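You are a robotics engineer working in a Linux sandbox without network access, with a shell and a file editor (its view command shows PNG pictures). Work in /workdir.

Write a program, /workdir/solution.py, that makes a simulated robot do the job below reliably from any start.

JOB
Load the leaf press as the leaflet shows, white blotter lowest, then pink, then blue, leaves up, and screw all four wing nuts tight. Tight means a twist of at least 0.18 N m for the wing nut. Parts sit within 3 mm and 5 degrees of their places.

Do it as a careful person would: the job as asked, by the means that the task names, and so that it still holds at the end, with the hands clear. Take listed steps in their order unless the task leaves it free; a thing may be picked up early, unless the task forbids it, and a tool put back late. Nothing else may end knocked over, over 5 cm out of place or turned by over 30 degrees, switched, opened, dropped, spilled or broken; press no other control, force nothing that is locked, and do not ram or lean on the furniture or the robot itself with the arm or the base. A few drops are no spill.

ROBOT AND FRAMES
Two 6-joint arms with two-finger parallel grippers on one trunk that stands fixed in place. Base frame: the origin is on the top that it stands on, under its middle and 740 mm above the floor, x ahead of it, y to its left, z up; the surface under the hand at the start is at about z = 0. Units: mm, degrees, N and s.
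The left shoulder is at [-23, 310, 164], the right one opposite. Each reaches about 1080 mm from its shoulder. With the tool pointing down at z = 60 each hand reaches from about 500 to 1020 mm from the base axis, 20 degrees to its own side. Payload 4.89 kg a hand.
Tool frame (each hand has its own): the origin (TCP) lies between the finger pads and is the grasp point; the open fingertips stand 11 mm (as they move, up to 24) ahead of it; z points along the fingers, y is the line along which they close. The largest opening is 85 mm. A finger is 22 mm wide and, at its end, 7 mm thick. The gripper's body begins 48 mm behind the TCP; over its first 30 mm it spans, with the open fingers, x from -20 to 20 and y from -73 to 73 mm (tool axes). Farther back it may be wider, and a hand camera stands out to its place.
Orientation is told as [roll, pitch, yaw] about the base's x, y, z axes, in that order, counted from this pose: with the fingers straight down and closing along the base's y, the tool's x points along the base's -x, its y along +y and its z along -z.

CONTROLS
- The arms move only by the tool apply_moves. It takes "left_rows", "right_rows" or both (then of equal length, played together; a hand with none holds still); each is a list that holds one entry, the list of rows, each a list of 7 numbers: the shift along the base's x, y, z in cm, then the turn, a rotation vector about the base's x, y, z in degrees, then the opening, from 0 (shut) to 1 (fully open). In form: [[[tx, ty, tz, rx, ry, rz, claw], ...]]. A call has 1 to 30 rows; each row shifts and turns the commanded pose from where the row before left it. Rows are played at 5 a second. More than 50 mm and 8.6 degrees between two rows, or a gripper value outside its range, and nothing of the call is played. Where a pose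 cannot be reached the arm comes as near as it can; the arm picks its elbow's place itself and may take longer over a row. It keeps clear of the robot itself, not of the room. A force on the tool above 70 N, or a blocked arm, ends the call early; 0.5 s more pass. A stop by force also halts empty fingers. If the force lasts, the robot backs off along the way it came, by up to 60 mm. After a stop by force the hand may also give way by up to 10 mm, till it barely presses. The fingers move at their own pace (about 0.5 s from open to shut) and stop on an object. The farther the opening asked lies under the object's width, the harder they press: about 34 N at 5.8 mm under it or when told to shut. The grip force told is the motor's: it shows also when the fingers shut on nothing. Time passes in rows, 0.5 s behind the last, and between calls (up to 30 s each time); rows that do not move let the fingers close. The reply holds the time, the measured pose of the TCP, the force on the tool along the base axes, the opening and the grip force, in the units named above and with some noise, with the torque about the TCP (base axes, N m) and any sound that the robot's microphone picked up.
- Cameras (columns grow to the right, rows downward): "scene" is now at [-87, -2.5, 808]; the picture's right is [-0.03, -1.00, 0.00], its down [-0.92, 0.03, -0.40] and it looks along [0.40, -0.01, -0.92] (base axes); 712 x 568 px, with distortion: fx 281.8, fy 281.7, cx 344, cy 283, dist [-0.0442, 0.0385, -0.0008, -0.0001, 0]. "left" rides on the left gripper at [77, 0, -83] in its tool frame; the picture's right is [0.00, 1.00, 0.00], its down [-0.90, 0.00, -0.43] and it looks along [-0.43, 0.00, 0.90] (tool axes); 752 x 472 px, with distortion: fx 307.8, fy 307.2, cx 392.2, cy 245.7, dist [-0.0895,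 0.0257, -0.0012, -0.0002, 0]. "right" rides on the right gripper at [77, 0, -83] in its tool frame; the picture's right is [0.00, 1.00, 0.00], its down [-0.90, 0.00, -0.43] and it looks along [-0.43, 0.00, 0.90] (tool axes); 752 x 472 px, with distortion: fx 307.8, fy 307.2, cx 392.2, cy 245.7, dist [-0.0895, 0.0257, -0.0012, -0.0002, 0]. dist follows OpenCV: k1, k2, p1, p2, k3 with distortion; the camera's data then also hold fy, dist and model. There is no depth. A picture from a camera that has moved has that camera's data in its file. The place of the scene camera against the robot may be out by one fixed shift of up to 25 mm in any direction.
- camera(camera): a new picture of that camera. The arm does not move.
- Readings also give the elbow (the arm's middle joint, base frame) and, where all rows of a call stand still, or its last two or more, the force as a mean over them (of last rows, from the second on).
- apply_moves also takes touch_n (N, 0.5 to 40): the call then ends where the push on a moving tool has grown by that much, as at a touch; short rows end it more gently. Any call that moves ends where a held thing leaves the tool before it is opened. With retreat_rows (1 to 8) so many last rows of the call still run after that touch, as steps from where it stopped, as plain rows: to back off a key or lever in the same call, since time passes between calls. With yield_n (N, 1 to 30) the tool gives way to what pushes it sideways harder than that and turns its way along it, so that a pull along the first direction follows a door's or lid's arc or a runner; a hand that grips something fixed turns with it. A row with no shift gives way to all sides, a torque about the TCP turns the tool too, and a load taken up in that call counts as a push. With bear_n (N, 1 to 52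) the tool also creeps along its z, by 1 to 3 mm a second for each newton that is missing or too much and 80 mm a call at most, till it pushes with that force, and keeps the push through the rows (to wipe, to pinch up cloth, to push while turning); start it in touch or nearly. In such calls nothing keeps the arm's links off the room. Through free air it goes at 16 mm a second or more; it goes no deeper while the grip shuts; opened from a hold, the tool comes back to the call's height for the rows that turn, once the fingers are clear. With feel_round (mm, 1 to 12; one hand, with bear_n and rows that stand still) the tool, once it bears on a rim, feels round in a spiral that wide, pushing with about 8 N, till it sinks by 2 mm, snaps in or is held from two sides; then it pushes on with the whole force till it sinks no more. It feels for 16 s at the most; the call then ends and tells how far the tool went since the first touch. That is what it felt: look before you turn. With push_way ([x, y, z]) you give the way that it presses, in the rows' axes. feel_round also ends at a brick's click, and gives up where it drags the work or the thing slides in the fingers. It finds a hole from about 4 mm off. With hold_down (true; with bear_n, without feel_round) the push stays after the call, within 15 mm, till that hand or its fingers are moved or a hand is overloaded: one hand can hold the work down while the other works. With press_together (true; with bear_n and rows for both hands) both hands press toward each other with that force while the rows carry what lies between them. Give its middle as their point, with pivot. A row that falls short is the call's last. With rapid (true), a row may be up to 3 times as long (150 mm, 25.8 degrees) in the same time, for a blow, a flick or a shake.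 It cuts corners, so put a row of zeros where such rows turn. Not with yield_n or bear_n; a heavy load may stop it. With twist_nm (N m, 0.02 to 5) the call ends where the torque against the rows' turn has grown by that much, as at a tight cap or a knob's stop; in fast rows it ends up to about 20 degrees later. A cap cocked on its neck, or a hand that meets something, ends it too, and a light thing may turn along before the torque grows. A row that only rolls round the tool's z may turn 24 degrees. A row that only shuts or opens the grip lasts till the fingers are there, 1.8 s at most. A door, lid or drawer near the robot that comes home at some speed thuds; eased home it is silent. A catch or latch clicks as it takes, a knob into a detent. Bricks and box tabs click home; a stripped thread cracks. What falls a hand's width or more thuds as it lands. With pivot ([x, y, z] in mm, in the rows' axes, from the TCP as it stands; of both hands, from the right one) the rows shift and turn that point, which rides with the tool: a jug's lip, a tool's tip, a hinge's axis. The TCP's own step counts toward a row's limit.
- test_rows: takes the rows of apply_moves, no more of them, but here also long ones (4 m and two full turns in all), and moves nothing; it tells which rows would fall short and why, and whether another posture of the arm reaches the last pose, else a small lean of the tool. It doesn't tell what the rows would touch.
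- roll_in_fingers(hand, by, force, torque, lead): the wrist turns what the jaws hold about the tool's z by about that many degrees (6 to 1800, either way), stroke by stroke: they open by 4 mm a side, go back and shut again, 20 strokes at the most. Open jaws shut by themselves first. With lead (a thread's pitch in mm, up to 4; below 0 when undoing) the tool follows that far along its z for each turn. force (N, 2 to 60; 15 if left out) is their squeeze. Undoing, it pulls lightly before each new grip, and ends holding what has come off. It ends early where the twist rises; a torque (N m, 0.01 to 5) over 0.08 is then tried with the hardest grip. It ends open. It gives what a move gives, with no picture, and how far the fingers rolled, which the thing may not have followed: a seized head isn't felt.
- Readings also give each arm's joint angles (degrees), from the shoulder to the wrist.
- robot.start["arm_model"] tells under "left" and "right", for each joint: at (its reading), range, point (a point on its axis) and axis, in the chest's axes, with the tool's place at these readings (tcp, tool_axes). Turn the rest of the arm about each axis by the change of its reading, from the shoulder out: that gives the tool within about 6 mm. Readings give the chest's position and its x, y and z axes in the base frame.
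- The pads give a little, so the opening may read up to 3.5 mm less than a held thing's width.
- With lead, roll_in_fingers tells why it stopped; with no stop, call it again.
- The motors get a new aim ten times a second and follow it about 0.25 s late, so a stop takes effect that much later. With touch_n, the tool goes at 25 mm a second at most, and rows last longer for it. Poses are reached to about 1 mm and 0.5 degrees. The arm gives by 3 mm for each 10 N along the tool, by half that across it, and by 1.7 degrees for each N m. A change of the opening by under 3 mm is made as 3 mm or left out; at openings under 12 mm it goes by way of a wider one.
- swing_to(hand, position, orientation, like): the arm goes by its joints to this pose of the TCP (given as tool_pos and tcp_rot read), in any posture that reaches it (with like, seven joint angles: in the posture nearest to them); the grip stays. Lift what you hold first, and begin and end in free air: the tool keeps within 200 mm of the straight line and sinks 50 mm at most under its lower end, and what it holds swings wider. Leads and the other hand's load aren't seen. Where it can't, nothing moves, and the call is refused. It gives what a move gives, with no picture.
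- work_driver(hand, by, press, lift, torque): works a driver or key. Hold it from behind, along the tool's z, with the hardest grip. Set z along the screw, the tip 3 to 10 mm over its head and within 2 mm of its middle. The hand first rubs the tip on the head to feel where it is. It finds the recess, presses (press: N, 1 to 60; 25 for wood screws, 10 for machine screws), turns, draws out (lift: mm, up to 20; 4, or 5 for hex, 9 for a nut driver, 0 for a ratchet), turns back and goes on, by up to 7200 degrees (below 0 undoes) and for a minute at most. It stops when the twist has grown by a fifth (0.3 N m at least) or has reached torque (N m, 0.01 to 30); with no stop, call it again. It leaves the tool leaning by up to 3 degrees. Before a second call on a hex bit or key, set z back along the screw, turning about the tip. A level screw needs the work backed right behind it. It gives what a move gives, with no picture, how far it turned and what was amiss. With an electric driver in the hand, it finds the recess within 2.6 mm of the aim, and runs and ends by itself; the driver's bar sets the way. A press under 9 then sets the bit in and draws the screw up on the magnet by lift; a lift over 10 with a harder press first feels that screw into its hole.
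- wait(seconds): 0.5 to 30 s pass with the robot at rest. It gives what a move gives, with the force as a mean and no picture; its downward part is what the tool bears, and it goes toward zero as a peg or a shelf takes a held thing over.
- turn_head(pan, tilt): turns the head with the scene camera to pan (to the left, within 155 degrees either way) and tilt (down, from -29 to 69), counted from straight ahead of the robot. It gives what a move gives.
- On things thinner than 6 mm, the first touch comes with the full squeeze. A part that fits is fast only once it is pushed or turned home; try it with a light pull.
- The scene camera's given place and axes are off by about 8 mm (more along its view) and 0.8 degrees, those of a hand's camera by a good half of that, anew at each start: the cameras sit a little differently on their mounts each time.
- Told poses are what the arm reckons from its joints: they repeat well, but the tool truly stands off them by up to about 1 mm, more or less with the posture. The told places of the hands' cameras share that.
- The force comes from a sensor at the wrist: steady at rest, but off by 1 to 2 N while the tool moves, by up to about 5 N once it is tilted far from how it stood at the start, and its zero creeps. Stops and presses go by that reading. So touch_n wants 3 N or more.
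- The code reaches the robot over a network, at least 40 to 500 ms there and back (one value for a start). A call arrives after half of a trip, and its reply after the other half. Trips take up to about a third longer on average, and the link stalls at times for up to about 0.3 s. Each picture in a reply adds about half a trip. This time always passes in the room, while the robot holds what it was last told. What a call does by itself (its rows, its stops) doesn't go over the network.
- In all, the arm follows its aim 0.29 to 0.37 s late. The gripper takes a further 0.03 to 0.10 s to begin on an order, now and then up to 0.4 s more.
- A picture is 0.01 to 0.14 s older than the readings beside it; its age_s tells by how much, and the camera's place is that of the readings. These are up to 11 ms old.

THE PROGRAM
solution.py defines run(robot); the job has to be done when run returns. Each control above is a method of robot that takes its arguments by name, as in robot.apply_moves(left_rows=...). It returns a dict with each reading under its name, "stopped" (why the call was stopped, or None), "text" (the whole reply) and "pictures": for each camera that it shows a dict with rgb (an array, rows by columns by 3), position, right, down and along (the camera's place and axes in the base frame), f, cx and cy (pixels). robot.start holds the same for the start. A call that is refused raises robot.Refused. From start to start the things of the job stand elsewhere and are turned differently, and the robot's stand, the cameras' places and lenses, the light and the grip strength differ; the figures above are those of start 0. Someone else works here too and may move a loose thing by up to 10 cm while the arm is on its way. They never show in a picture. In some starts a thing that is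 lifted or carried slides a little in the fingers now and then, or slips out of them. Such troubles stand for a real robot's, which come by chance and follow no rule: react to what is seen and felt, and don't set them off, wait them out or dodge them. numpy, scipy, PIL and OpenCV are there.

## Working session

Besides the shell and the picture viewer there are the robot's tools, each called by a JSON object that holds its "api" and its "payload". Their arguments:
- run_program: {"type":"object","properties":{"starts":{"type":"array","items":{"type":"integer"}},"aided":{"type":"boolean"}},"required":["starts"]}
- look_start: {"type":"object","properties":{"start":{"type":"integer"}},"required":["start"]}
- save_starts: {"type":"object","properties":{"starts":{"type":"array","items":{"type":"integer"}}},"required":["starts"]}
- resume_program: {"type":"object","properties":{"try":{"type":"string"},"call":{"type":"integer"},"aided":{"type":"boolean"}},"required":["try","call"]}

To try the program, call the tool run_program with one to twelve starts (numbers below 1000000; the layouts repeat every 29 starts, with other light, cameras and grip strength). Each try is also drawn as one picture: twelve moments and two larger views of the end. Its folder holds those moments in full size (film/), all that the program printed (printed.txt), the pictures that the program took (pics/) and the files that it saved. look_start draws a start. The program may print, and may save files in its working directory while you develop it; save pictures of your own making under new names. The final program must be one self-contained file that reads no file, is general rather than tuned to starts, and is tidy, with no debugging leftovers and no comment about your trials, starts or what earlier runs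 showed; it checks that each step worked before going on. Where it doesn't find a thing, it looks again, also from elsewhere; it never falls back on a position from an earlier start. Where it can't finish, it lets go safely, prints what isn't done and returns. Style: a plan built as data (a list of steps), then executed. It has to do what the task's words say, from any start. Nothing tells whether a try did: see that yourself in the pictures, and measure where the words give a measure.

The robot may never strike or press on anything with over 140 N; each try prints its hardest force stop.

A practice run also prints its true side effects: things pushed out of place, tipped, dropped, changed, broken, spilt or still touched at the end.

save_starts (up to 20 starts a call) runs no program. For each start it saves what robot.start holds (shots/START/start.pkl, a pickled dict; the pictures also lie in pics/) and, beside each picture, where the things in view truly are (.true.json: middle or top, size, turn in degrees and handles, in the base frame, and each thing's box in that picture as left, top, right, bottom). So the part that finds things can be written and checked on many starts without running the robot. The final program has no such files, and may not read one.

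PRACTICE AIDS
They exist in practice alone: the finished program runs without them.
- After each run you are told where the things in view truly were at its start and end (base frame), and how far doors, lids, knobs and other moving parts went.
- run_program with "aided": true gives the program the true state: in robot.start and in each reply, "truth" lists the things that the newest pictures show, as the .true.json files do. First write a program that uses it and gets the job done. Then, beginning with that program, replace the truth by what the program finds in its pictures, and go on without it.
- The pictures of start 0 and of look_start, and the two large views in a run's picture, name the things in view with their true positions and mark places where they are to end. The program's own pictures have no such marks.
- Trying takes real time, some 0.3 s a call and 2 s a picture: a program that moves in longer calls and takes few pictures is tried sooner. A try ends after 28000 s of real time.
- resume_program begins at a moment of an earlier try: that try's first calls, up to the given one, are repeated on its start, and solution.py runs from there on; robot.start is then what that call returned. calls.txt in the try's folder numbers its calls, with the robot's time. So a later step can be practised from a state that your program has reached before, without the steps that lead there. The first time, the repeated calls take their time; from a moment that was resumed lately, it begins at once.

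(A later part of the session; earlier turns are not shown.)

```bash
cd /workdir; cat src/30_parts.py src/50_bench.py src/55_planner.py
```

```text
# --------------------------------------------------------------------------------- the parts
# A part's frame lies in the middle of its underside, z up; it is gripped along its y.

BASE_TOP, STOP_TOP, STUD_TOP = 14.0, 47.0, 68.0
STUDS = [(50.0, 33.0), (-50.0, -33.0), (50.0, -33.0), (-50.0, 33.0)]
STOP_HOLES = [(86.0, 0.0), (-86.0, 0.0)]
BOARD_TOP, RISER_TOP, HOLDER_TOP = 6.0, 14.0, 20.0


@dataclass(frozen=True)
class Colour:
    """A stretch of hues (log red/green, log blue/green) and of log brightness, against the table's."""
    first: tuple
    last: tuple
    spread: float
    light: tuple
    shaded: "Colour" = None

    def likeness(self, tint):
        first, along = np.array(self.first), np.subtract(self.last, self.first)
        offset = tint[..., :2] - first
        offset -= np.clip(offset @ along / (along @ along), 0, 1)[..., None] * along
        offset[..., 1] /= np.hypot(1, 0.03 * np.exp(-tint[..., 1] - tint[..., 2]) / self.spread)   # dim blue is unsure
        off_light = tint[..., 2] - np.clip(tint[..., 2], *self.light)
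        likeness = 1 / (1 + ((offset ** 2).sum(-1) / self.spread ** 2 + (off_light / 0.2) ** 2) ** 2)
        return likeness if self.shaded is None else np.maximum(likeness, self.shaded.likeness(tint))


PINE = Colour((0.12, -0.14), (0.21, -0.33), 0.055, (-0.45, 1.2))
KRAFT = Colour((0.24, -0.26), (0.30, -0.38), 0.06, (-0.6, 0.7))
WALNUT = Colour((0.17, -0.05), (0.42, -0.36), 0.075, (-2.0, -0.2), Colour((0.25, -0.3), (0.35, -0.45), 0.08, (-2.0, -1.0)))
BRASS = Colour((0.15, -0.52), (0.32, -1.5), 0.2, (-1.8, 1.2))
WHITE = Colour((0.0, 0.0), (0.05, -0.03), 0.07, (0.1, 1.3))
PINK = Colour((0.24, 0.08), (0.36, 0.02), 0.09, (-0.4, 1.0))
BLUE = Colour((-0.18, 0.16), (-0.26, 0.24), 0.08, (0.0, 1.0))
GREEN = Colour((-0.28, -0.22), (-0.48, -0.38), 0.10, (-1.2, 0.4))
STEEL = Colour((-0.04, -0.02), (0.10, 0.10), 0.10, (-0.5, 1.3), Colour((-0.05, -0.15), (0.10, 0.10), 0.10, (-1.6, -0.5)))
FELT = Colour((-0.14, 0.13), (-0.20, 0.26), 0.08, (-1.5, -0.1))
TABLE = Colour((-0.04, -0.04), (0.02, 0.03), 0.07, (-0.8, 0.3))


def circle(radius, z, count=24, middle=(0, 0)):
    angles = np.arange(count) * 2 * np.pi / count
    return np.stack([middle[0] + radius * np.cos(angles), middle[1] + radius * np.sin(angles),
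                     np.full(count, float(z))], 1)


def corners(size):
    return np.array(list(itertools.product((-0.5, 0.5), (-0.5, 0.5), (0, 1)))) * size


def rim(length, width, z, spacing):
    """Edge samples (point, outward direction, whether the part's colour lies inside) of a rectangle."""
    samples = []
    for out, side, across, along in ((X, Y, length, width), (Y, X, width, length)):
        count = int(np.clip(along / spacing, 10, 36))
        for sign, place in itertools.product((-1, 1), np.linspace(2 - along / 2, along / 2 - 2, count)):
            samples.append([*(sign * across / 2 * out + place * side + z * Z), *(sign * out), 1])
    return samples


def ring(radius, z, middle=(0, 0), hole=False, count=14, coloured=1):
    """Edge samples of a disc or of a hole."""
    return [[*point, *((-1 if hole else 1) * out), coloured]
            for point, out in zip(circle(radius, z, count, middle), circle(1, 0, count))]


@dataclass(frozen=True)
class Grip:
    """A way to pinch a part: at a point of it, along one of its axes."""
    height: float           # of the point, over the part's underside
    width: float
    dip: float              # how far under the point the fingertips should reach
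    least: float            # and how far they must
    axis: tuple = (0, 1, 0)
    cost: float = 0.0


@dataclass(eq=False)
class Kind:
    """A sort of part: its size, its looks, the ways in which it can lie and be gripped."""
    name: str
    size: tuple
    colour: Colour
    grips: list = field(default_factory=list)
    edges: list = field(default_factory=list)       # samples on its top; without them its outline is used
    pieces: list = None                             # convex pieces, as corner points
    rests: list = None                              # attitude on a level support, and period of its yaw
    support: float = RISER_TOP                      # the height on which it is laid out
    wobble: float = 1.0                             # how far off its attitude it tends to lie
    drop: float = 3.0                               # how far over its seat it may be let go
    pinch: float = 5.0                              # how far under its width the fingers are told to go
    rims: tuple = (STUD_TOP,)                       # the heights on which it may catch on its way to its seat
    slack: float = 3.0                              # how far over its seat it may seem to be when it is there
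    open_below: bool = False                        # its outline has no lower end
    sunk: float = 0.0                               # how much of it may be hidden while it stands

    def __post_init__(self):
        self.edges = np.array(self.edges, float).reshape(-1, 7)
        self.pieces = self.pieces or [corners(self.size)]
        self.rests = self.rests or [(np.eye(4), 180)]
        self.middle = shift(z=self.size[2] / 2)
        self.round = self.rests[0][1] == 0

    def points(self):
        return np.concatenate(self.pieces)

    def lodgings(self, levels):
        """How it may be found (rest, height): as it is laid out, or in any rest on one of the levels."""
        rests = range(len(self.rests))
        laid_out = {(rest, self.support) for rest in rests[:1 if self.sunk else None]}
        return sorted(laid_out | set(itertools.product(rests, levels)))

    def stagings(self):
        """The attitudes in which it can be set down on the table without falling over."""
        return [attitude for attitude, _ in self.rests[1 if self.sunk else 0:]]

    def look(self, pose):
        """The kind as it shows in this pose, unless it is held."""
        if not self.sunk or tilt_of(pose) > 45:
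            return self
        return replace(self, pieces=[np.maximum(piece, (-99, -99, self.sunk)) for piece in self.pieces], open_below=True)


def sheet(name, thickness, colour):
    grip = Grip(thickness / 2, 58.0, max(thickness / 2 + 1.5, 8 - thickness / 2), 0.5)
    return Kind(name, (161.0, 58.0, thickness), colour, [grip], rim(161.0, 58.0, thickness, 4), pinch=3.0, drop=8.0,
                rims=(STUD_TOP, STOP_TOP))


def drum(*rings):
    return np.concatenate([circle(radius, z) for radius, z in rings])


def wing(sign):
    outline = [(5.0, 2.5), (11.0, 4.3), (16.0, 10.4), (16.0, 16.0), (12.9, 18.2), (8.7, 16.2), (5.0, 9.5)]
    return np.array([(x, sign * y, z) for y, z in outline for x in (-1.2, 1.2)])


BASE = Kind("press base", (204.0, 104.0, BASE_TOP), PINE, support=0.0, wobble=0.3, edges=(
    rim(204.0, 103.4, BASE_TOP, 5)
    + [s for hole in STOP_HOLES for s in ring(4.47, BASE_TOP, hole, hole=True)]
    + [s for stud in STUDS for s in ring(1.95, STUD_TOP + 0.3, stud, count=10, coloured=0)]))
WHITE_BLOTTER = sheet("white blotter", 3.0, WHITE)
PINK_BLOTTER = sheet("pink blotter", 3.0, PINK)
BLUE_BLOTTER = sheet("blue blotter", 3.0, BLUE)
CARD = sheet("drying card", 4.0, KRAFT)
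PLATE = sheet("pressing plate", 9.0, GREEN)
BATTEN = Kind("clamp batten", (92.0, 22.0, 12.0), WALNUT, [Grip(6.0, 22.0, 4.5, -1.5)],
              rim(91.6, 21.6, 12.0, 3) + [s for x in (-33, 33) for s in ring(3.9, 12.0, (x, 0), hole=True)],
              support=BOARD_TOP / 2, wobble=6.0)
WASHER = Kind("washer", (18.0, 18.0, 2.0), STEEL, [Grip(1.0, 18.0, 5.0, 0.2)],
              ring(9.05, 2.0, count=40) + ring(3.25, 2.0, hole=True, count=18),
              pieces=[drum((9, 0), (9, 2))], rests=[(np.eye(4), 0)], drop=6.0)
STOP = Kind("end stop", (8.0, 8.0, 44.0), WALNUT, [Grip(35.0, 8.0, 8.0, 1.5)], support=7.0, wobble=2.0, drop=0.0,
            pieces=[drum((3, 0), (4, 1), (4, 43), (3, 44))], sunk=14.0, rims=(BASE_TOP,), slack=5.0,
            rests=[(np.eye(4), 0), (shift(-22, 0, 4) @ turn(90 * Y), 180)])
NUT = Kind("wing nut", (13.0, 32.0, 18.2), BRASS,
           [Grip(13.2, 32.0, 6.0, 0.4), Grip(8.7, 17.4, 5.0, -0.2, axis=(0, 0, 1), cost=25)],
           support=BOARD_TOP / 2, wobble=8.0, slack=2.5, pieces=[drum((6.5, 0), (5.1, 9.4)), wing(1), wing(-1)],
           rests=[(np.eye(4), 180), (shift(-9.1, 0, 6.5) @ turn(90 * Y), 360)])

# ---------------------------------------------------------------- what is known of the table

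@dataclass(eq=False)
class Part:
    kind: Kind
    pose: np.ndarray        # in the base frame; in the tool's while a hand holds it
    width: float = 0.0      # between the fingers that hold it
    staged: bool = False    # set down on its way to the press

    def outline(self):
        return apply(self.pose, np.concatenate([corners(np.multiply(self.kind.size, (share, 1, 1)))
                                                for share in (1, 0.5, 0)]))

    def moved(self, frame):
        return Part(self.kind, frame @ self.pose)

    def middle(self):
        return (self.pose @ self.kind.middle)[:3, 3]

    def box(self, margin=0.0):
        return self.pose @ self.kind.middle, np.add(self.kind.size, 2 * margin)

    def stand(self):
        """A box round the riser, pin or holder on which the part was laid out, if there is one."""
        x, y, z = self.pose[:3, 3]
        if self.kind is STOP and tilt_of(self.pose) < 45 and z > BOARD_TOP / 2:
            return [(shift(x, y, HOLDER_TOP / 2), (60, 60, HOLDER_TOP))]
        if self.kind.support == RISER_TOP and z > RISER_TOP - 4:
            return [(flat(x, y, RISER_TOP / 2 - 1, yaw_of(self.pose)), (*np.subtract(self.kind.size[:2], 4), RISER_TOP))]
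        return []


class Bench:
    """The parts that were found, those that are built in, and a map of the table under them."""
    CELL = 3.0

    def __init__(self):
        self.press = None
        self.loose = []
        self.built = []         # their poses are in the press's frame
        self.stands = []
        self.missed = {}        # where a part of a kind was last seen before it went missing
        self.cells = plane_grid((250, 0), (330, 870), self.CELL, BOARD_TOP / 2)
        self.sums = np.full((3, *self.cells.shape[:2]), 1e-6)      # felt, bare table, weight
        self.boards = np.zeros(self.cells.shape[:2])

    def stack(self):
        return [part.moved(self.press.pose) for part in self.built]

    def of_kind(self, kind):
        return [part for part in self.loose if part.kind is kind]

    def count(self, kind):
        return sum(part.kind is kind for part in self.loose + self.built)

    def lose(self, part):
        """Strike off a part that is not where it was."""
        self.loose = [other for other in self.loose if other is not part]
        self.missed[part.kind] = part.middle() * (1, 1, 0) + (0, 0, 10)

    def add(self, part):
        self.loose.append(part)
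        self.stands += part.stand()

    def boxes(self, without=None):
        """Everything that a hand has to keep clear of."""
        return ([part.box(1.0) for part in self.loose if part is not without]
                + [part.box() for part in [self.press, *self.stack()]] + self.stands
                + [(self.press.pose @ shift(x, y, STUD_TOP / 2), (6, 6, STUD_TOP)) for x, y in STUDS])

    def levels(self, place, reach):
        """The heights on which something dropped near a place may have come to lie."""
        levels = [BOARD_TOP / 2]
        for middle, size in self.boxes():
            top = middle[2, 3] + size[2] / 2
            if min(size[:2]) > 20 and box_distance(place, [(middle, size)]) < reach and top > min(levels) + 6:
                levels += [top] if all(abs(top - level) > 6 for level in levels) else []
        return levels

    def admits(self, part, strayed):
        """Whether a part that seems to be seen can be there; only one that has strayed may lie on others."""
        others = self.loose + self.stack() + ([] if self.press is None else [self.press])
        for other in others:
            if overlap(part.kind, part.pose, other.kind, other.pose):
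                on_top = part.middle()[2] > other.middle()[2] + other.kind.size[2] / 2
                if not strayed or not on_top or other.kind.colour is part.kind.colour and other.kind.size[0] < 50:
                    return False
        if not strayed:
            return True
        points = part.outline()
        lowest = points[:, 2].min()
        return -8 < lowest - self.floor(points, [box for box in self.boxes() if box[0][2, 3] < lowest + 3]).max() < 11

    def chart(self, picture):
        """Add what a picture shows of the felt boards and of the bare table; near views count most."""
        weight = picture.shows(self.cells) * (300 / np.linalg.norm(self.cells - picture.pose[:3, 3], axis=-1)) ** 6
        tints = picture.tint(picture.colours(picture.project(self.cells)))
        self.sums += weight * np.stack([FELT.likeness(tints), TABLE.likeness(tints), np.ones_like(weight)])
        felt = ndimage.binary_opening(self.sums[0] > np.maximum(self.sums[1], 0.25 * self.sums[2]), np.ones((2, 2)))
        felt &= np.linalg.norm(self.cells, axis=-1) > 75
        patches, count = ndimage.label(ndimage.binary_dilation(felt, iterations=3))
        boards = np.zeros(felt.shape, np.uint8)
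        for patch in range(1, count + 1):
            cells = np.argwhere(felt & (patches == patch))[:, ::-1]
            if len(cells) > 400:
                cv2.fillConvexPoly(boards, cv2.convexHull(np.int32(cells)), 1)
        self.boards = BOARD_TOP * boards

    def floor(self, points, boxes):
        """The height of whatever lies under each point."""
        cell = np.rint((points[:, :2] - self.cells[0, 0, :2]) / self.CELL).astype(int)
        column, row = np.clip(cell, 0, np.array(self.boards.shape[::-1]) - 1).T
        heights = self.boards[row, column]
        for middle, size in boxes:
            if np.abs(middle[:2, 3] - points[0, :2]).max() < max(size) + 100:
                level = np.column_stack([points[:, :2], np.full(len(points), middle[2, 3])])
                under = np.all(np.abs((level - middle[:3, 3]) @ middle[:3, :3]) < np.add(size, 1.0) / 2, axis=1)
                heights[under] = np.maximum(heights[under], middle[2, 3] + np.abs(middle[2, :3]) @ size / 2)
        return heights

    def clear_spots(self, radius, near, without=None):
        """Places on the bare table with so much room round them, the nearest to a point first."""
        boxes = self.boxes(without)
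        sideways = [middle[1, 3] for middle, _ in boxes]
        x, y = self.cells[..., 0], self.cells[..., 1]
        bare = ndimage.median_filter(self.sums[1] / self.sums[2], 3) > 0.35
        bare &= (x > 60) & (x < LEAFLET_FOOT - 30) & (y > min(sideways) - 40) & (y < max(sideways) + 40)
        bare &= box_distance(self.cells, [(shift(z=BOARD_TOP / 2 - m[2, 3]) @ m, size) for m, size in boxes]) > 5
        room = ndimage.distance_transform_edt(bare & (self.boards == 0)) * self.CELL
        places, rooms = self.cells[room > radius] * (1, 1, 0), room[room > radius]
        spots = []
        for place in places[np.argsort(np.linalg.norm(places - near, axis=1) - 4 * np.minimum(rooms - radius, 20))][::5]:
            if all(np.linalg.norm(place - other) > 70 for other in spots):
                spots.append(place)
        return spots

# ------------------------------------------------------------------------ choosing the grasps

LEANS = (0, 10, -10, 18, -18, 25, -25, 32, -32, 40, -40, 50, -50, 58, -58)
SPARE_OPENING, RELEASE_OPENING = 11.0, 8.0
LEAD_IN = 20.0          # a stroke at a nut begins so far before the half turn that it makes


@dataclass
class Hold:
    """One hand's way of taking a part from where it lies."""
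    arm: Arm
    grip: Grip
    spin: float
    lean: float
    tool: np.ndarray = None     # the tool's pose in the part's frame
    grounded: bool = False      # the fingertips have to go right down to the floor
    cost: float = 0.0
    room: float = None          # what the arm's lack of room adds to the cost, once that is known


@dataclass
class Move:
    """Taking a part to a seat in the press or, on its way there, to a clear spot."""
    hold: Hold
    target: np.ndarray          # the part's pose; a seat's is in the press's frame
    seated: bool


class Planner:
    def __init__(self, rig, bench):
        self.rig, self.bench = rig, bench
        self.refused = []       # tool poses that an arm turned out not to manage

    def room_cost(self, arm, poses, opening, boxes):
        """How awkward it is to lower a hand to each of these poses; infinite if it cannot be done."""
        if any(other is arm and max(np.divide(gap(pose, poses[0]), (12, 6))) < 1 for other, pose in self.refused):
            return np.inf
        joints = []
        for pose in poses:
            for raised in (pose, shift(z=25) @ pose, shift(z=25) @ self.rig.lifted(arm, pose, opening)):
                joints.append(arm.solve(raised))
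                if joints[-1] is None:
                    return np.inf
        joints = np.array(joints)
        own, free, radii = arm.clearance(joints, opening, None, boxes)
        spare = (free - 0.15 * (radii - 3.8)).min(0)
        if own.min() < 0 or spare.min() < -0.1:
            return np.inf
        own = min(own.min(), self.rig.best_parking(arm, joints, opening)[1])
        if own < 0:
            return np.inf
        return (1.5 * max(0, 25 - own) + 2 * max(0, 6 - spare[radii > 7].min()) + max(0, 35 - joints[:, 2].min())
                + max(0, np.abs(joints[:, 5]).max() - 150))

    def shaped(self, part, hold, boxes):
        """The hold worked out for where the part lies, or None if the fingers cannot get at it so."""
        grip, point = hold.grip, apply(part.pose, hold.grip.height * Z)
        if part.kind.round or hold.spin == 0:
            closing = (part.pose @ turn(Z * hold.spin))[:3, :3] @ grip.axis
        else:
            closing = -part.pose[:3, :3] @ grip.axis
        if abs(closing[2]) > 0.4:
            return None
        down = unit(closing[2] * closing - Z)
        pose = np.eye(4)
        pose[:3, :3] = np.stack([np.cross(closing, down), closing, down], 1) @ turn(Y * hold.lean)[:3, :3]
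        sine, cosine = abs(np.sin(np.radians(hold.lean))), np.cos(np.radians(hold.lean))
        tips = np.concatenate([fingertips(grip.width + more) for more in (0, SPARE_OPENING / 2, SPARE_OPENING)])
        dip = grip.dip
        for _ in range(3):
            inset = np.clip(0.55 * dip / max(sine, 1e-3), 3.5, FINGER_WIDTH / 2) if sine else FINGER_WIDTH / 2
            depth = (dip - inset * sine) / cosine
            on_pad = np.sign(pose[2, 0]) * (inset - FINGER_WIDTH / 2) * X + (tip_reach(grip.width) - depth) * Z
            pose[:3, 3] = point - pose[:3, :3] @ on_pad
            points = apply(pose, tips)
            too_low = (self.bench.floor(points, boxes) + 0.5 - points[:, 2]).max()
            if too_low < 0.05:
                break
            dip -= too_low
        if too_low > 0.3 or depth < grip.least + (1.0 if sine else 0):
            return None
        cost = (grip.cost + 8 * (grip.dip - dip) + abs(hold.lean) * (0.5 + part.kind.size[0] / 80)
                + 60 * abs(closing[2]) + 12 * (hold.arm.parking is not None))
        return replace(hold, tool=inverse(part.pose) @ pose, cost=cost, room=None,
                       grounded=dip < grip.dip and depth < grip.least + 1.5)

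    def holds(self, part, boxes, leans=LEANS):
        """Every way in which fingers can take a part, the best first."""
        spins = range(0, 360, 30) if part.kind.round else (0, 180)
        found = [self.shaped(part, Hold(*choice), boxes)
                 for choice in itertools.product(self.rig.arms, part.kind.grips, spins, leans)]
        return sorted(filter(None, found), key=lambda hold: hold.cost)

    def taking_cost(self, part, hold, boxes):
        if hold.room is None:
            hold.room = self.room_cost(hold.arm, [part.pose @ hold.tool], hold.grip.width + SPARE_OPENING, boxes)
        return hold.cost + hold.room

    def release(self, width, pose, boxes):
        """How far over its place a part has to be let go, so that the fingertips stay clear."""
        points = apply(pose, np.concatenate([fingertips(width), fingertips(width + RELEASE_OPENING)]))
        return max(0.0, (self.bench.floor(points, boxes) + 0.3 - points[:, 2]).max())

    def placing_cost(self, kind, hold, target, seated, boxes):
        pose = target @ hold.tool
        screwed = seated and kind is NUT
        if pose[2, 2] > (-0.98 if screwed else -0.45) or screwed and hold.grip is not NUT.grips[0]:
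            return np.inf
        drop = self.release(hold.grip.width, pose, boxes)
        if drop > (kind.drop if seated else 3.5):
            return np.inf
        poses = [shift(z=drop) @ pose @ turn(Z * roll) for roll in (np.linspace(-LEAD_IN, 180, 6) if screwed else [0])]
        return 3 * drop + self.room_cost(hold.arm, poses, hold.grip.width + RELEASE_OPENING, boxes)

    def best_move(self, part, holds, targets, seated, boxes):
        best, least = None, np.inf
        frame = self.bench.press.pose if seated else np.eye(4)
        for hold in holds:
            if hold.cost > least - 5:
                break
            if (frame @ targets[0] @ hold.tool)[2, 2] > -0.45 or self.taking_cost(part, hold, boxes) >= least:
                continue
            for target in targets:
                cost = hold.cost + hold.room + self.placing_cost(part.kind, hold, frame @ target, seated, boxes)
                if cost < least:
                    best, least = Move(hold, target, seated), cost
                if least < hold.cost + hold.room + 5:
                    break
        return best

    def next_move(self, part, seats, boxes=None, stops=2):
        """The move to one of the seats or else, with so many stops allowed, the first move of a way there."""
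        kind = part.kind
        boxes = boxes or self.bench.boxes(part)
        move = self.best_move(part, self.holds(part, boxes, LEANS[:1] if kind is NUT else LEANS), seats, True, boxes)
        if move or not stops:
            return move
        holds = self.holds(part, boxes)
        near = (part.middle() + self.bench.press.middle()) / 2
        spots = self.bench.clear_spots(np.hypot(*kind.size[:2]) / 2 + 22, near, part)[:6]
        for further in range(stops):
            for attitude, spot in itertools.product(kind.stagings()[:None if further else 1], spots):
                targets = [flat(*spot, yaw) @ attitude for yaw in range(0, 360, 30)]
                for _ in range(3):
                    move = self.best_move(part, holds, targets, False, boxes)
                    if not move:
                        break
                    if self.next_move(Part(kind, move.target), seats, boxes, further):
                        return move
                    targets = [target for target in targets if gap(target, move.target)[1] > 45]
        return None
```

```bash
cd /workdir; cat src/60_looking.py src/70_skills.py src/80_plan.py
```

```text
# ----------------------------------------------------------------------------------- looking

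CAMERA_PLACE = np.array([77.0, 0.0, -83.0])
SIGHT_LINE = unit(np.array([-0.33, 0.0, 0.94]))     # passes the picture's middle on the side away from the fingers
SWEEPS = (([(130, 110), (350, 40), (340, 320), (330, 620), (170, 640)], 320),
          ([(80, 250), (230, 130), (420, 170), (260, 300), (420, 440), (230, 480), (380, 720), (100, 620)], 250),
          ([(120, 60), (300, 60), (180, 260), (440, 320), (260, 520), (400, 600), (160, 740)], 280))
FALSE_LEVELS = (-10.0, 10.0)    # where the table may seem to be to a camera whose true place is not yet known
SURE = 0.7              # the trust in a fit from which on it is taken for the part


def viewpoints(rig, arm, target, distance, sway, leans=(20, 5, 35, -12)):
    """Tool poses, the handiest first, from which a hand's camera has a free view of a point that is so far aside."""
    other = rig.other(arm).capsules(rig.other(arm).joints)
    screens = [np.concatenate([a, b]) for a, b in zip(other, map(np.array, zip(*MAST)))]
    found = []
    for (rank, lean), yaw in itertools.product(enumerate(leans), range(0, 360, 20)):
        pose = pointing(yaw, lean)
        pose[:3, 3] = target - pose[:3, :3] @ (CAMERA_PLACE + distance * SIGHT_LINE + sway * Y)
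        pose = rig.lifted(arm, pose, FULL_OPENING)
        joints = arm.solve(pose)
        if joints is None or arm.clearance(joints, FULL_OPENING, other)[0][0] < 8:
            continue
        ray = np.linspace(target, apply(pose, CAMERA_PLACE), 12)
        if (segment_distance(ray, *screens[:2]) - screens[2]).min() > -5:
            found.append((60 * rank + np.abs(joints - arm.joints) @ (1, 1, 1, 1, 1, 0.5), pose))
    return [pose for _, pose in sorted(found, key=lambda entry: entry[0])]


def varied(poses, count):
    """So many of the poses, beginning with the first, that are turned as differently as can be."""
    chosen = poses[:1]
    while len(chosen) < min(count, len(poses)):
        chosen.append(max(poses, key=lambda pose: min(gap(pose, earlier)[1] for earlier in chosen)))
    return chosen


class Scout:
    """Finds and measures things with the hands' cameras."""

    def __init__(self, rig, bench):
        self.rig, self.bench = rig, bench

    def snap(self, arm):
        return Picture(self.rig.robot.camera(camera=arm.name)["pictures"][arm.name], arm)

    def views(self, arm, target, distance, count=1, sway=0.0):
        """Pictures of a point from up to so many sides."""
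        other = self.rig.other(arm)
        self.rig.park(other, other.parking or PARK_PANS[0])
        for pose in varied(viewpoints(self.rig, arm, target, distance, sway), count):
            try:
                self.rig.travel(arm, pose, FULL_OPENING)
            except OutOfReach:
                continue
            yield self.snap(arm)

    def aside(self, arm, pose, target, opening, offsets):
        """A picture of a point from one side of a pose, taken at travelling height; None if there is no room."""
        load = None if arm.held is None else arm.held.outline()
        across = unit(pose[:3, 1] * (1, 1, 0))
        other = self.rig.other(arm)
        self.rig.make_room(arm, pose, opening)
        places = []
        for (back, side), sign in itertools.product(offsets, (1, -1)):
            place = shift(*(back * np.cross(across, Z) + sign * side * across)) @ pose
            place = self.rig.lifted(arm, place, opening, load)
            ray, joints = apply(inverse(place), target) - CAMERA_PLACE, arm.solve(place)
            if joints is not None and unit(ray * (1, 0, 1)) @ SIGHT_LINE > 0.88:
                room = arm.clearance(joints, opening, other.capsules(other.joints), load=load)[0][0]
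                places += [(len(places) // 2 - min(room, 40) / 15, place)] if room > 3 else []
        for _, place in sorted(places, key=lambda entry: entry[0])[:2]:
            try:
                self.rig.cross(arm, place, opening, 2)
            except OutOfReach:
                continue
            return self.snap(arm)
        return None

    # -- the table as a whole

    def sweep(self, targets, distance):
        """Pictures of the whole table; each hand takes its own half."""
        pictures = []
        for arm in sorted(self.rig.arms, key=lambda arm: arm.parking is not None):
            side = np.sign(arm.root[1])
            taken = [picture for x, y in targets for picture in self.views(arm, np.array([x, side * y, 10.0]), distance)]
            if arm.grey is None and taken:
                arm.grey = np.median([picture.grey for picture in taken[:3]], 0)
            for picture in taken:
                picture.grey = picture.table_colour()
            pictures += taken
        return pictures

    def candidates(self, pictures, kind, middle=None, reach=280, strayed=False):
        """Parts of a kind (trust, pose, fit) that the pictures show and that are not yet known."""
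        found = []
        for picture in pictures:
            place = picture.aim() if middle is None else middle
            found += detect(picture, kind, place, reach, self.bench.levels(place, reach) if strayed else ())
        return apart(kind, [entry for entry in found if self.bench.admits(Part(kind, entry[1]), strayed)])

    def take_stock(self, pictures, wanted, least=0.45, **where):
        """Enter the parts that are still missing, the large ones first."""
        for kind in sorted(wanted, key=lambda kind: -np.prod(kind.size)):
            missing = wanted[kind] - self.bench.count(kind)
            for trust, pose, _ in self.candidates(pictures, kind, **where)[:missing] if missing > 0 else []:
                log('candidate', kind.name, round(trust, 2), desc(kind, pose)) if where or trust < .8 else 0
                if trust > least:
                    self.bench.add(Part(kind, pose))

    def looks_round(self, place):
        """Sets of pictures of the table round a place, from ever more sides."""
        arms = sorted(self.rig.arms, key=lambda arm: np.linalg.norm(arm.pose[:3, 3] - place))
        for distance, count in ((270, 1), (230, 3)):
            for arm in arms:
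                for picture in self.views(arm, place, distance, count):
                    self.bench.chart(picture)
                    yield picture

    def search(self, kind, number, place):
        """Look for the parts of a kind that are missing: round a place, if one is given, then everywhere."""
        def complete(pictures, **where):
            self.take_stock(pictures, {kind: number}, strayed=True, **where)
            return self.bench.count(kind) >= number
        if place is not None and any(complete([picture], least=SURE, middle=place, reach=170)
                                     for picture in self.looks_round(place)):
            return
        for sweep in SWEEPS[1:] + SWEEPS[:1]:
            if self.bench.of_kind(kind) or complete(self.sweep(*sweep)):
                return

    def find_press(self, pictures):
        found = apart(BASE, [entry for picture in pictures
                             for entry in detect(picture, BASE, picture.aim(), 280, FALSE_LEVELS)])
        if not found or found[0][0] < 0.5:
            raise Trouble("the press base was not found")
        self.bench.press = Part(BASE, found[0][1])

    # -- the cameras' true places

    def sight_press(self, arm):
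        """Sightings of the bare press base from several sides."""
        sightings = []
        for picture in itertools.chain(*(self.views(arm, self.bench.press.middle(), 215, 3, sway) for sway in (90, -90))):
            found = detect(picture, BASE, self.bench.press.middle(), 150, FALSE_LEVELS)
            if found and found[0][0] > SURE:
                pose = min((found[0][1] @ turn(Z * half) for half in (0, 180)),
                           key=lambda pose: gap(pose, self.bench.press.pose)[1])
                sightings.append(sight(picture, BASE, pose, 2))
        if len(sightings) < 4:
            raise Trouble(f"the {arm.name} camera did not see enough of the press base")
        return sightings

    def calibrate(self, arm, sightings, height, doubt):
        """Solve for the camera's true place and for the press, whose top is at about that height."""
        x, y, _ = self.bench.press.pose[:3, 3]
        level = flat(x, y, height - BASE_TOP, yaw_of(self.bench.press.pose))

        def misses(step):
            return np.concatenate([s.misses(level @ nudge(step[6:]), s.picture.told @ nudge(step[:6]))
                                   for s in sightings])
        step = np.zeros(12)
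        for scale in (60, 10, 2, 0.7):
            step = robust_solve(misses, step, (6, 6, 8, 1, 1, 1, 50, 50, doubt, 0.1, 0.1, 20), scale)
        if np.mean(np.abs(misses(step)) < 0.9) < 0.8:
            raise Trouble(f"the {arm.name} camera's views of the press base do not agree")
        arm.eye = nudge(step[:6])
        self.bench.press.pose = level @ nudge(step[6:])

    # -- single things

    def measure_press(self, pictures, load=None):
        """Refresh the press's pose; tells whether the pictures show it where it was."""
        boxes = [part.box(1.5) for part in self.bench.stack()]
        pictures = [picture.behind(boxes + ([load.moved(picture.tool).box(2.5)] if load else []))
                    for picture in pictures]
        result = fit(pictures, BASE, self.bench.press.pose, (3, 3, 0.7, 0.1, 0.1, 2))
        log('press', desc(BASE, result.pose), 'q %.2f s %.2f c %.2f' % (result.quality, result.shown, result.colour))
        if result.trust(0.3) > SURE:
            x, y, z = result.pose[:3, 3]
            self.bench.press.pose = flat(x, y, z, yaw_of(result.pose))
        return result.trust(0.3) > SURE

    def refit(self, part, pictures):
        """The best fit of a loose part at about its known pose."""
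        kind, pose = part.kind, part.pose
        spread = np.array([3, 3, 3, kind.wobble, kind.wobble, 4])
        if part.stand() and abs(pose[2, 3] - kind.support) < 5:
            pose, spread[2] = shift(z=kind.support - pose[2, 3]) @ pose, 0.3
        rolls = (0, 20, -20) if kind is NUT and tilt_of(pose) > 45 else (0,)
        return max((fit(pictures, kind.look(pose), pose @ turn(Z * roll), spread, reaches=(10, 6, 4, 2.5, 2))
                    for roll in rolls), key=Fit.trust)

    def measure_held(self, arm, picture, refine=True):
        """Refresh the pose of what the hand holds; tells whether it has slid or turned in the fingers.

        The camera lies in the plane in which a part can slide, so it tells little about the way along its view.
        """
        part = arm.held
        pose, closing = picture.tool @ part.pose, picture.tool[:3, 1]
        axes = flat(0, 0, 0, np.degrees(np.arctan2(-closing[0], closing[1])))

        def attempt(spread, down=0, tip=0):
            return fit([picture], part.kind, pose, spread, axes, (7, 4, 2.5, 2), (0, 0, -down, 0, tip, 0))

        def merit(result):
            return result.quality * min(1, result.shown / 0.25) - 0.004 * np.abs(result.step).sum()
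        steady = attempt((1.5, 1, 0.4, 0.4, 1.5, 1))
        slid = max((attempt((1, 1, 8, 0.4, 3, 1), down) for down in (0, 5, 10)), key=merit)
        if max(merit(steady), merit(slid)) < 0.6:
            slid = max([slid] + [attempt((3, 1, 5, 0.4, 20, 1), *guess) for guess in itertools.product(
                (0, 4, -3), (4, -4, 9, -9, 16, -16, 25, -25))], key=merit)
        moved = merit(slid) > merit(steady) + 0.1 or abs(steady.step[0]) > 2.3 or abs(steady.step[4]) > 3
        best = slid if moved else steady
        log('held', 'MOVED' * int(moved), steady.step, '%.2f' % merit(steady), slid.step, '%.2f' % merit(slid))
        if merit(best) > 0.45 and (moved or refine):
            part.pose = inverse(picture.tool) @ best.pose
        return moved and merit(best) > 0.45

# ------------------------------------------------------------------------------------ skills

ATTEMPTS = 8            # at one step of the plan
TOUCH = 3.5             # N
SEARCH = [(0, 0), (0, 0), (1, 1), (-1, -1), (1, -1), (-1, 1), (2, 0), (-2, 0), (0, 2), (0, -2)]


class Worker:
    """Carries out the steps of the plan."""

    def __init__(self, robot):
        self.rig, self.bench = Rig(robot), Bench()
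        self.planner, self.scout = Planner(self.rig, self.bench), Scout(self.rig, self.bench)
        self.wanted = Counter(step.kind for step in PLAN if isinstance(step, Place))

    def lower(self, arm, height, step, touch):
        """Lower the tool to a height in short rows, unless it meets something; tells how much is left."""
        goal = shift(z=height - arm.pose[2, 3]) @ arm.pose
        stopped = self.rig.play(arm, straight(arm.pose, goal, step), rest=1, touch_n=touch)
        if stopped: log('touch', (arm.pose[:3, 3] - goal[:3, 3]).round(2), arm.force)
        if not stopped and gap(arm.pose, goal)[0] > 2.5:
            raise OutOfReach(f"the {arm.name} hand fell short")
        return arm.pose[2, 3] - height

    def rise(self, arm, height, step=5.0):
        self.rig.follow(arm, straight(arm.pose, shift(z=height) @ arm.pose, step), rest=0)

    def grip(self, arm, opening):
        self.rig.play(arm, [], opening, rest=1)

    # -- getting to know the table

    def survey(self):
        rig, bench, scout = self.rig, self.bench, self.scout
        pictures = scout.sweep(*SWEEPS[0])
        scout.find_press(pictures)
        for arm in sorted(rig.arms, key=lambda arm: arm.parking is not None):
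            sightings = scout.sight_press(arm)
            scout.calibrate(arm, sightings, BASE_TOP, 1.0)
            log('eye', arm.name, *[v.round(2) for v in between(np.eye(4), arm.eye)], desc(BASE, bench.press.pose))
            scout.calibrate(arm, sightings, self.feel_press(arm), 0.02)
            log('eye', arm.name, *[v.round(2) for v in between(np.eye(4), arm.eye)], desc(BASE, bench.press.pose))
        for picture in pictures:
            bench.chart(picture)
        scout.take_stock(pictures, self.wanted)
        log('found', {kind.name: bench.count(kind) - n for kind, n in self.wanted.items() if bench.count(kind) != n})

    def feel_press(self, arm):
        """The height of the press base's top, as the fingertips feel it."""
        opening, boxes = 12.0, self.bench.boxes()
        poses = [self.bench.press.pose @ shift(z=BASE_TOP + 3 + tip_reach(opening)) @ pointing(yaw) for yaw in (0, 180)]
        pose = min(poses, key=lambda pose: self.planner.room_cost(arm, [pose], opening, boxes))
        self.rig.travel(arm, shift(z=12) @ pose, opening)
        if self.lower(arm, pose[2, 3], 5, 4) > 1.5 or self.lower(arm, pose[2, 3] - 8, 0.6, 4) < 1.5:
            raise Trouble("the press base is not at the height that the pictures show")
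        height = arm.pose[2, 3] - tip_reach(arm.opening)
        log('felt', height, arm.force, arm.opening)
        self.rise(arm, 10)
        return height

    # -- taking a part

    def choose(self, step):
        """A loose part for the step, and its next move."""
        bench, kind = self.bench, step.kind
        if kind in bench.missed or not bench.of_kind(kind):
            self.scout.search(kind, self.wanted[kind], bench.missed.pop(kind, None))
        for part in sorted(bench.of_kind(kind), key=lambda part: (not part.staged, gap(part.pose, bench.press.pose)[0])):
            move = self.planner.next_move(part, step.seats())
            if move:
                log('move', desc(kind, part.pose), move.hold.arm.name, move.hold.lean, move.hold.grounded, move.seated)
                return part, move
        raise Trouble(f"no {kind.name} was found that a hand can take")

    def measured(self, part, hold, pictures):
        """Measure the part in the pictures; gives the hold for where it really lies."""
        result = self.scout.refit(part, pictures)
        log('seen', len(pictures), desc(part.kind, result.pose), 'q %.2f s %.2f c %.2f' % (result.quality, result.shown, result.colour))
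        if result.trust(0.5) < 0.55:
            self.bench.lose(part)
            raise Trouble(f"the {part.kind.name} is not where it was")
        part.pose = result.pose
        boxes = self.bench.boxes(part)
        hold = self.planner.shaped(part, hold, boxes)
        if hold is None or self.planner.taking_cost(part, hold, boxes) == np.inf:
            raise Trouble(f"the {part.kind.name} has to be taken another way")
        return hold

    def approach(self, part, hold):
        """Bring the open hand over a part, looking at it on the way and from there."""
        arm, scout = hold.arm, self.scout
        opening = hold.grip.width + SPARE_OPENING
        picture = (scout.aside(arm, part.pose @ hold.tool, part.middle(), opening, ((60, 60), (0, 70)))
                   or next(scout.views(arm, part.middle(), 200), None))
        if picture is None:
            raise OutOfReach(f"the {arm.name} camera has no view of the {part.kind.name}")
        pose = part.pose @ self.measured(part, hold, [picture]).tool
        tips = apply(pose, fingertips(opening))[:, 2].min()
        self.rig.travel(arm, shift(z=max(part.outline()[:, 2].max() + 12, 30) - tips) @ pose, opening)
        return self.measured(part, hold, [picture, scout.snap(arm)])

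    def pick(self, part, hold):
        arm, width = hold.arm, hold.grip.width
        hold = self.approach(part, hold)
        pose = part.pose @ hold.tool
        self.rig.settle(arm, shift(z=arm.pose[2, 3] - pose[2, 3]) @ pose)
        if self.lower(arm, pose[2, 3], 4, 5) > 2:
            raise Trouble(f"the fingers met something beside the {part.kind.name}")
        self.grip(arm, width - part.kind.pinch)
        log('gripped', arm.opening, arm.squeeze, arm.force, (arm.pose[:3, 3] - pose[:3, 3]).round(2))
        if arm.squeeze < 8 or arm.opening > width + 1.5:
            self.grip(arm, width + SPARE_OPENING)
            raise Trouble(f"the fingers did not close on the {part.kind.name}")
        arm.held = Part(part.kind, centred(part.kind, inverse(arm.pose) @ part.pose, hold.grip), arm.opening)
        self.bench.loose.remove(part)
        self.rise(arm, 16, 4)

    # -- putting it down

    def let_go(self, arm):
        part, arm.held = arm.held, None
        self.grip(arm, part.width + RELEASE_OPENING)
        self.rise(arm, 12, 4)

    def set_down(self, arm, target):
        rig, part = self.rig, arm.held
        rig.travel(arm, shift(z=15) @ target @ inverse(part.pose))
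        self.scout.measure_held(arm, self.scout.snap(arm))
        pose = target @ inverse(part.pose)
        rig.settle(arm, shift(z=15) @ pose)
        height = pose[2, 3] + (self.planner.release(part.width, pose, self.bench.boxes()) or -1.5)
        if self.lower(arm, height, 1.2, 4) > 4:
            self.lower(arm, height, 0.8, 6)
        self.let_go(arm)
        self.bench.loose.append(Part(part.kind, target, staged=True))

    def line_up(self, arm, seat, offset):
        """Bring the held part over its seat, a little above its first rim; gives the tool's pose at the seat."""
        rig, bench, scout, part = self.rig, self.bench, self.scout, arm.held

        def goal():
            return shift(*offset) @ bench.press.pose @ seat @ inverse(part.pose)
        side = 95 if part.kind.size[1] > 40 else 60
        picture = scout.aside(arm, goal(), bench.press.middle(), arm.asked, ((0, side), (40, side)))
        if picture is None or not scout.measure_press([picture], part):
            raise Trouble("press not seen")
        scout.measure_held(arm, picture)
        over = shift(z=part.kind.rims[0] + 9 - seat[2, 3])
        rig.travel(arm, over @ goal())
        second = scout.snap(arm)
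        scout.measure_held(arm, second, refine=False)
        scout.measure_press([picture, second], part)
        rig.settle(arm, over @ goal())
        log('lined', *between(over @ goal(), arm.pose))
        return goal()

    def sink(self, arm, seat, pose):
        """Lower the held part past its rims, slowly there, and to its seat; tells whether it got there."""
        part, level = arm.held, pose[2, 3] - seat[2, 3]
        drop = self.planner.release(part.width, pose, self.bench.boxes())
        for rim in [rim for rim in part.kind.rims if rim > seat[2, 3] + drop + 3]:
            if self.lower(arm, level + rim + 4, 3, TOUCH) > 1.6 or self.lower(arm, level + rim - 3.5, 0.6, TOUCH) > 1.6:
                break
            if part.kind is not STOP and self.scout.measure_held(arm, self.scout.snap(arm), refine=False):
                return False
        else:
            self.lower(arm, pose[2, 3] + (drop or -3), 1.2, TOUCH)
        left = arm.pose[2, 3] - pose[2, 3] - drop
        log('sunk', '%.1f drop %.1f' % (left, drop))
        if part.kind is STOP and left > part.kind.slack:       # it stands on the base, which tells how it sits in the hand
            part.pose = inverse(arm.pose) @ shift(z=level + BASE_TOP - arm.pose[2, 3]) @ arm.pose @ part.pose
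        return left <= part.kind.slack

    def insert(self, arm, seat):
        part = arm.held
        for offset in SEARCH:
            pose = self.line_up(arm, seat, offset)
            if self.sink(arm, seat, pose):
                break
            self.rise(arm, pose[2, 3] + part.kind.rims[0] + 6 - seat[2, 3] - arm.pose[2, 3])
        else:
            raise Trouble(f"the {part.kind.name} does not go in")
        if part.kind is NUT:
            return self.screw_on(arm, pose)
        self.let_go(arm)
        self.bench.built.append(Part(part.kind, seat))
        self.rise(arm, 40, 20)
        picture = self.scout.snap(arm)
        result = fit([picture], part.kind.look(seat), self.bench.press.pose @ seat, (2, 2, 3, 2, 2, 2))
        log('placed', desc(part.kind, inverse(self.bench.press.pose) @ result.pose), 'q %.2f s %.2f c %.2f' % (result.quality, result.shown, result.colour))

    def screw_on(self, arm, pose):
        save(self, 'nut'); raise KeyError("nut")

    def recover(self, trouble):
        """Get the hands free and clear after something went wrong."""
        for arm in self.rig.arms:
            if arm.held and isinstance(trouble, Slipped):
                self.bench.lose(arm.held.moved(arm.pose))
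                arm.held = None
            if arm.held:
                raise KeyError("held")

    def place(self, step):
        troubles = 0
        while troubles < ATTEMPTS:
            try:
                part, move = self.choose(step)
                self.pick(part, move.hold)
                if move.seated:
                    return self.insert(move.hold.arm, move.target)
                self.set_down(move.hold.arm, move.target)
            except Trouble as trouble:
                log(f"{step}: {trouble}")
                troubles += 1
                self.recover(trouble)
        raise Trouble("it did not work")


def centred(kind, pose, grip):
    """A part's pose in the tool once the fingers have closed on it: in their middle, and square to them."""
    axis = pose[:3, :3] @ (Z if kind.round else grip.axis)
    aligned = unit(axis * ((1, 0, 1) if kind.round else (0, 1, 0)))
    point = apply(pose, grip.height * Z)
    return shift(*point * (1, 0, 1)) @ turn(np.degrees(np.cross(axis, aligned))) @ shift(*-point) @ pose

# -------------------------------------------------------------------------------------- plan

@dataclass(frozen=True)
class Place:
    """Put a part of a kind at a place in the press's frame."""
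    kind: Kind
    place: tuple
    height: float
    yaw: float = 0.0

    def __str__(self):
        return f"place the {self.kind.name} at {self.place}"

    def seats(self):
        turns = range(0, 360, 30) if self.kind.round or self.kind is NUT else (0, 180)
        return [flat(*self.place, self.height, self.yaw + more) for more in turns]

    def do(self, worker):
        worker.place(self)


@dataclass(frozen=True)
class Task:
    what: str
    skill: callable

    def __str__(self):
        return self.what

    def do(self, worker):
        self.skill(worker)


MIDDLE = (0, 0)
PLAN = [
    Task("find the press and its parts", Worker.survey),
    *(Place(STOP, hole, 3) for hole in STOP_HOLES),
    Place(WHITE_BLOTTER, MIDDLE, 14), Place(CARD, MIDDLE, 17),
    Place(PINK_BLOTTER, MIDDLE, 21), Place(CARD, MIDDLE, 24),
    Place(BLUE_BLOTTER, MIDDLE, 28), Place(CARD, MIDDLE, 31),
    Place(PLATE, MIDDLE, 35),
    Place(BATTEN, (50, 0), 44, yaw=90), Place(BATTEN, (-50, 0), 44, yaw=90),
    *(Place(WASHER, stud, 56) for stud in STUDS),
    *(Place(NUT, stud, 63) for stud in STUDS),
]
```

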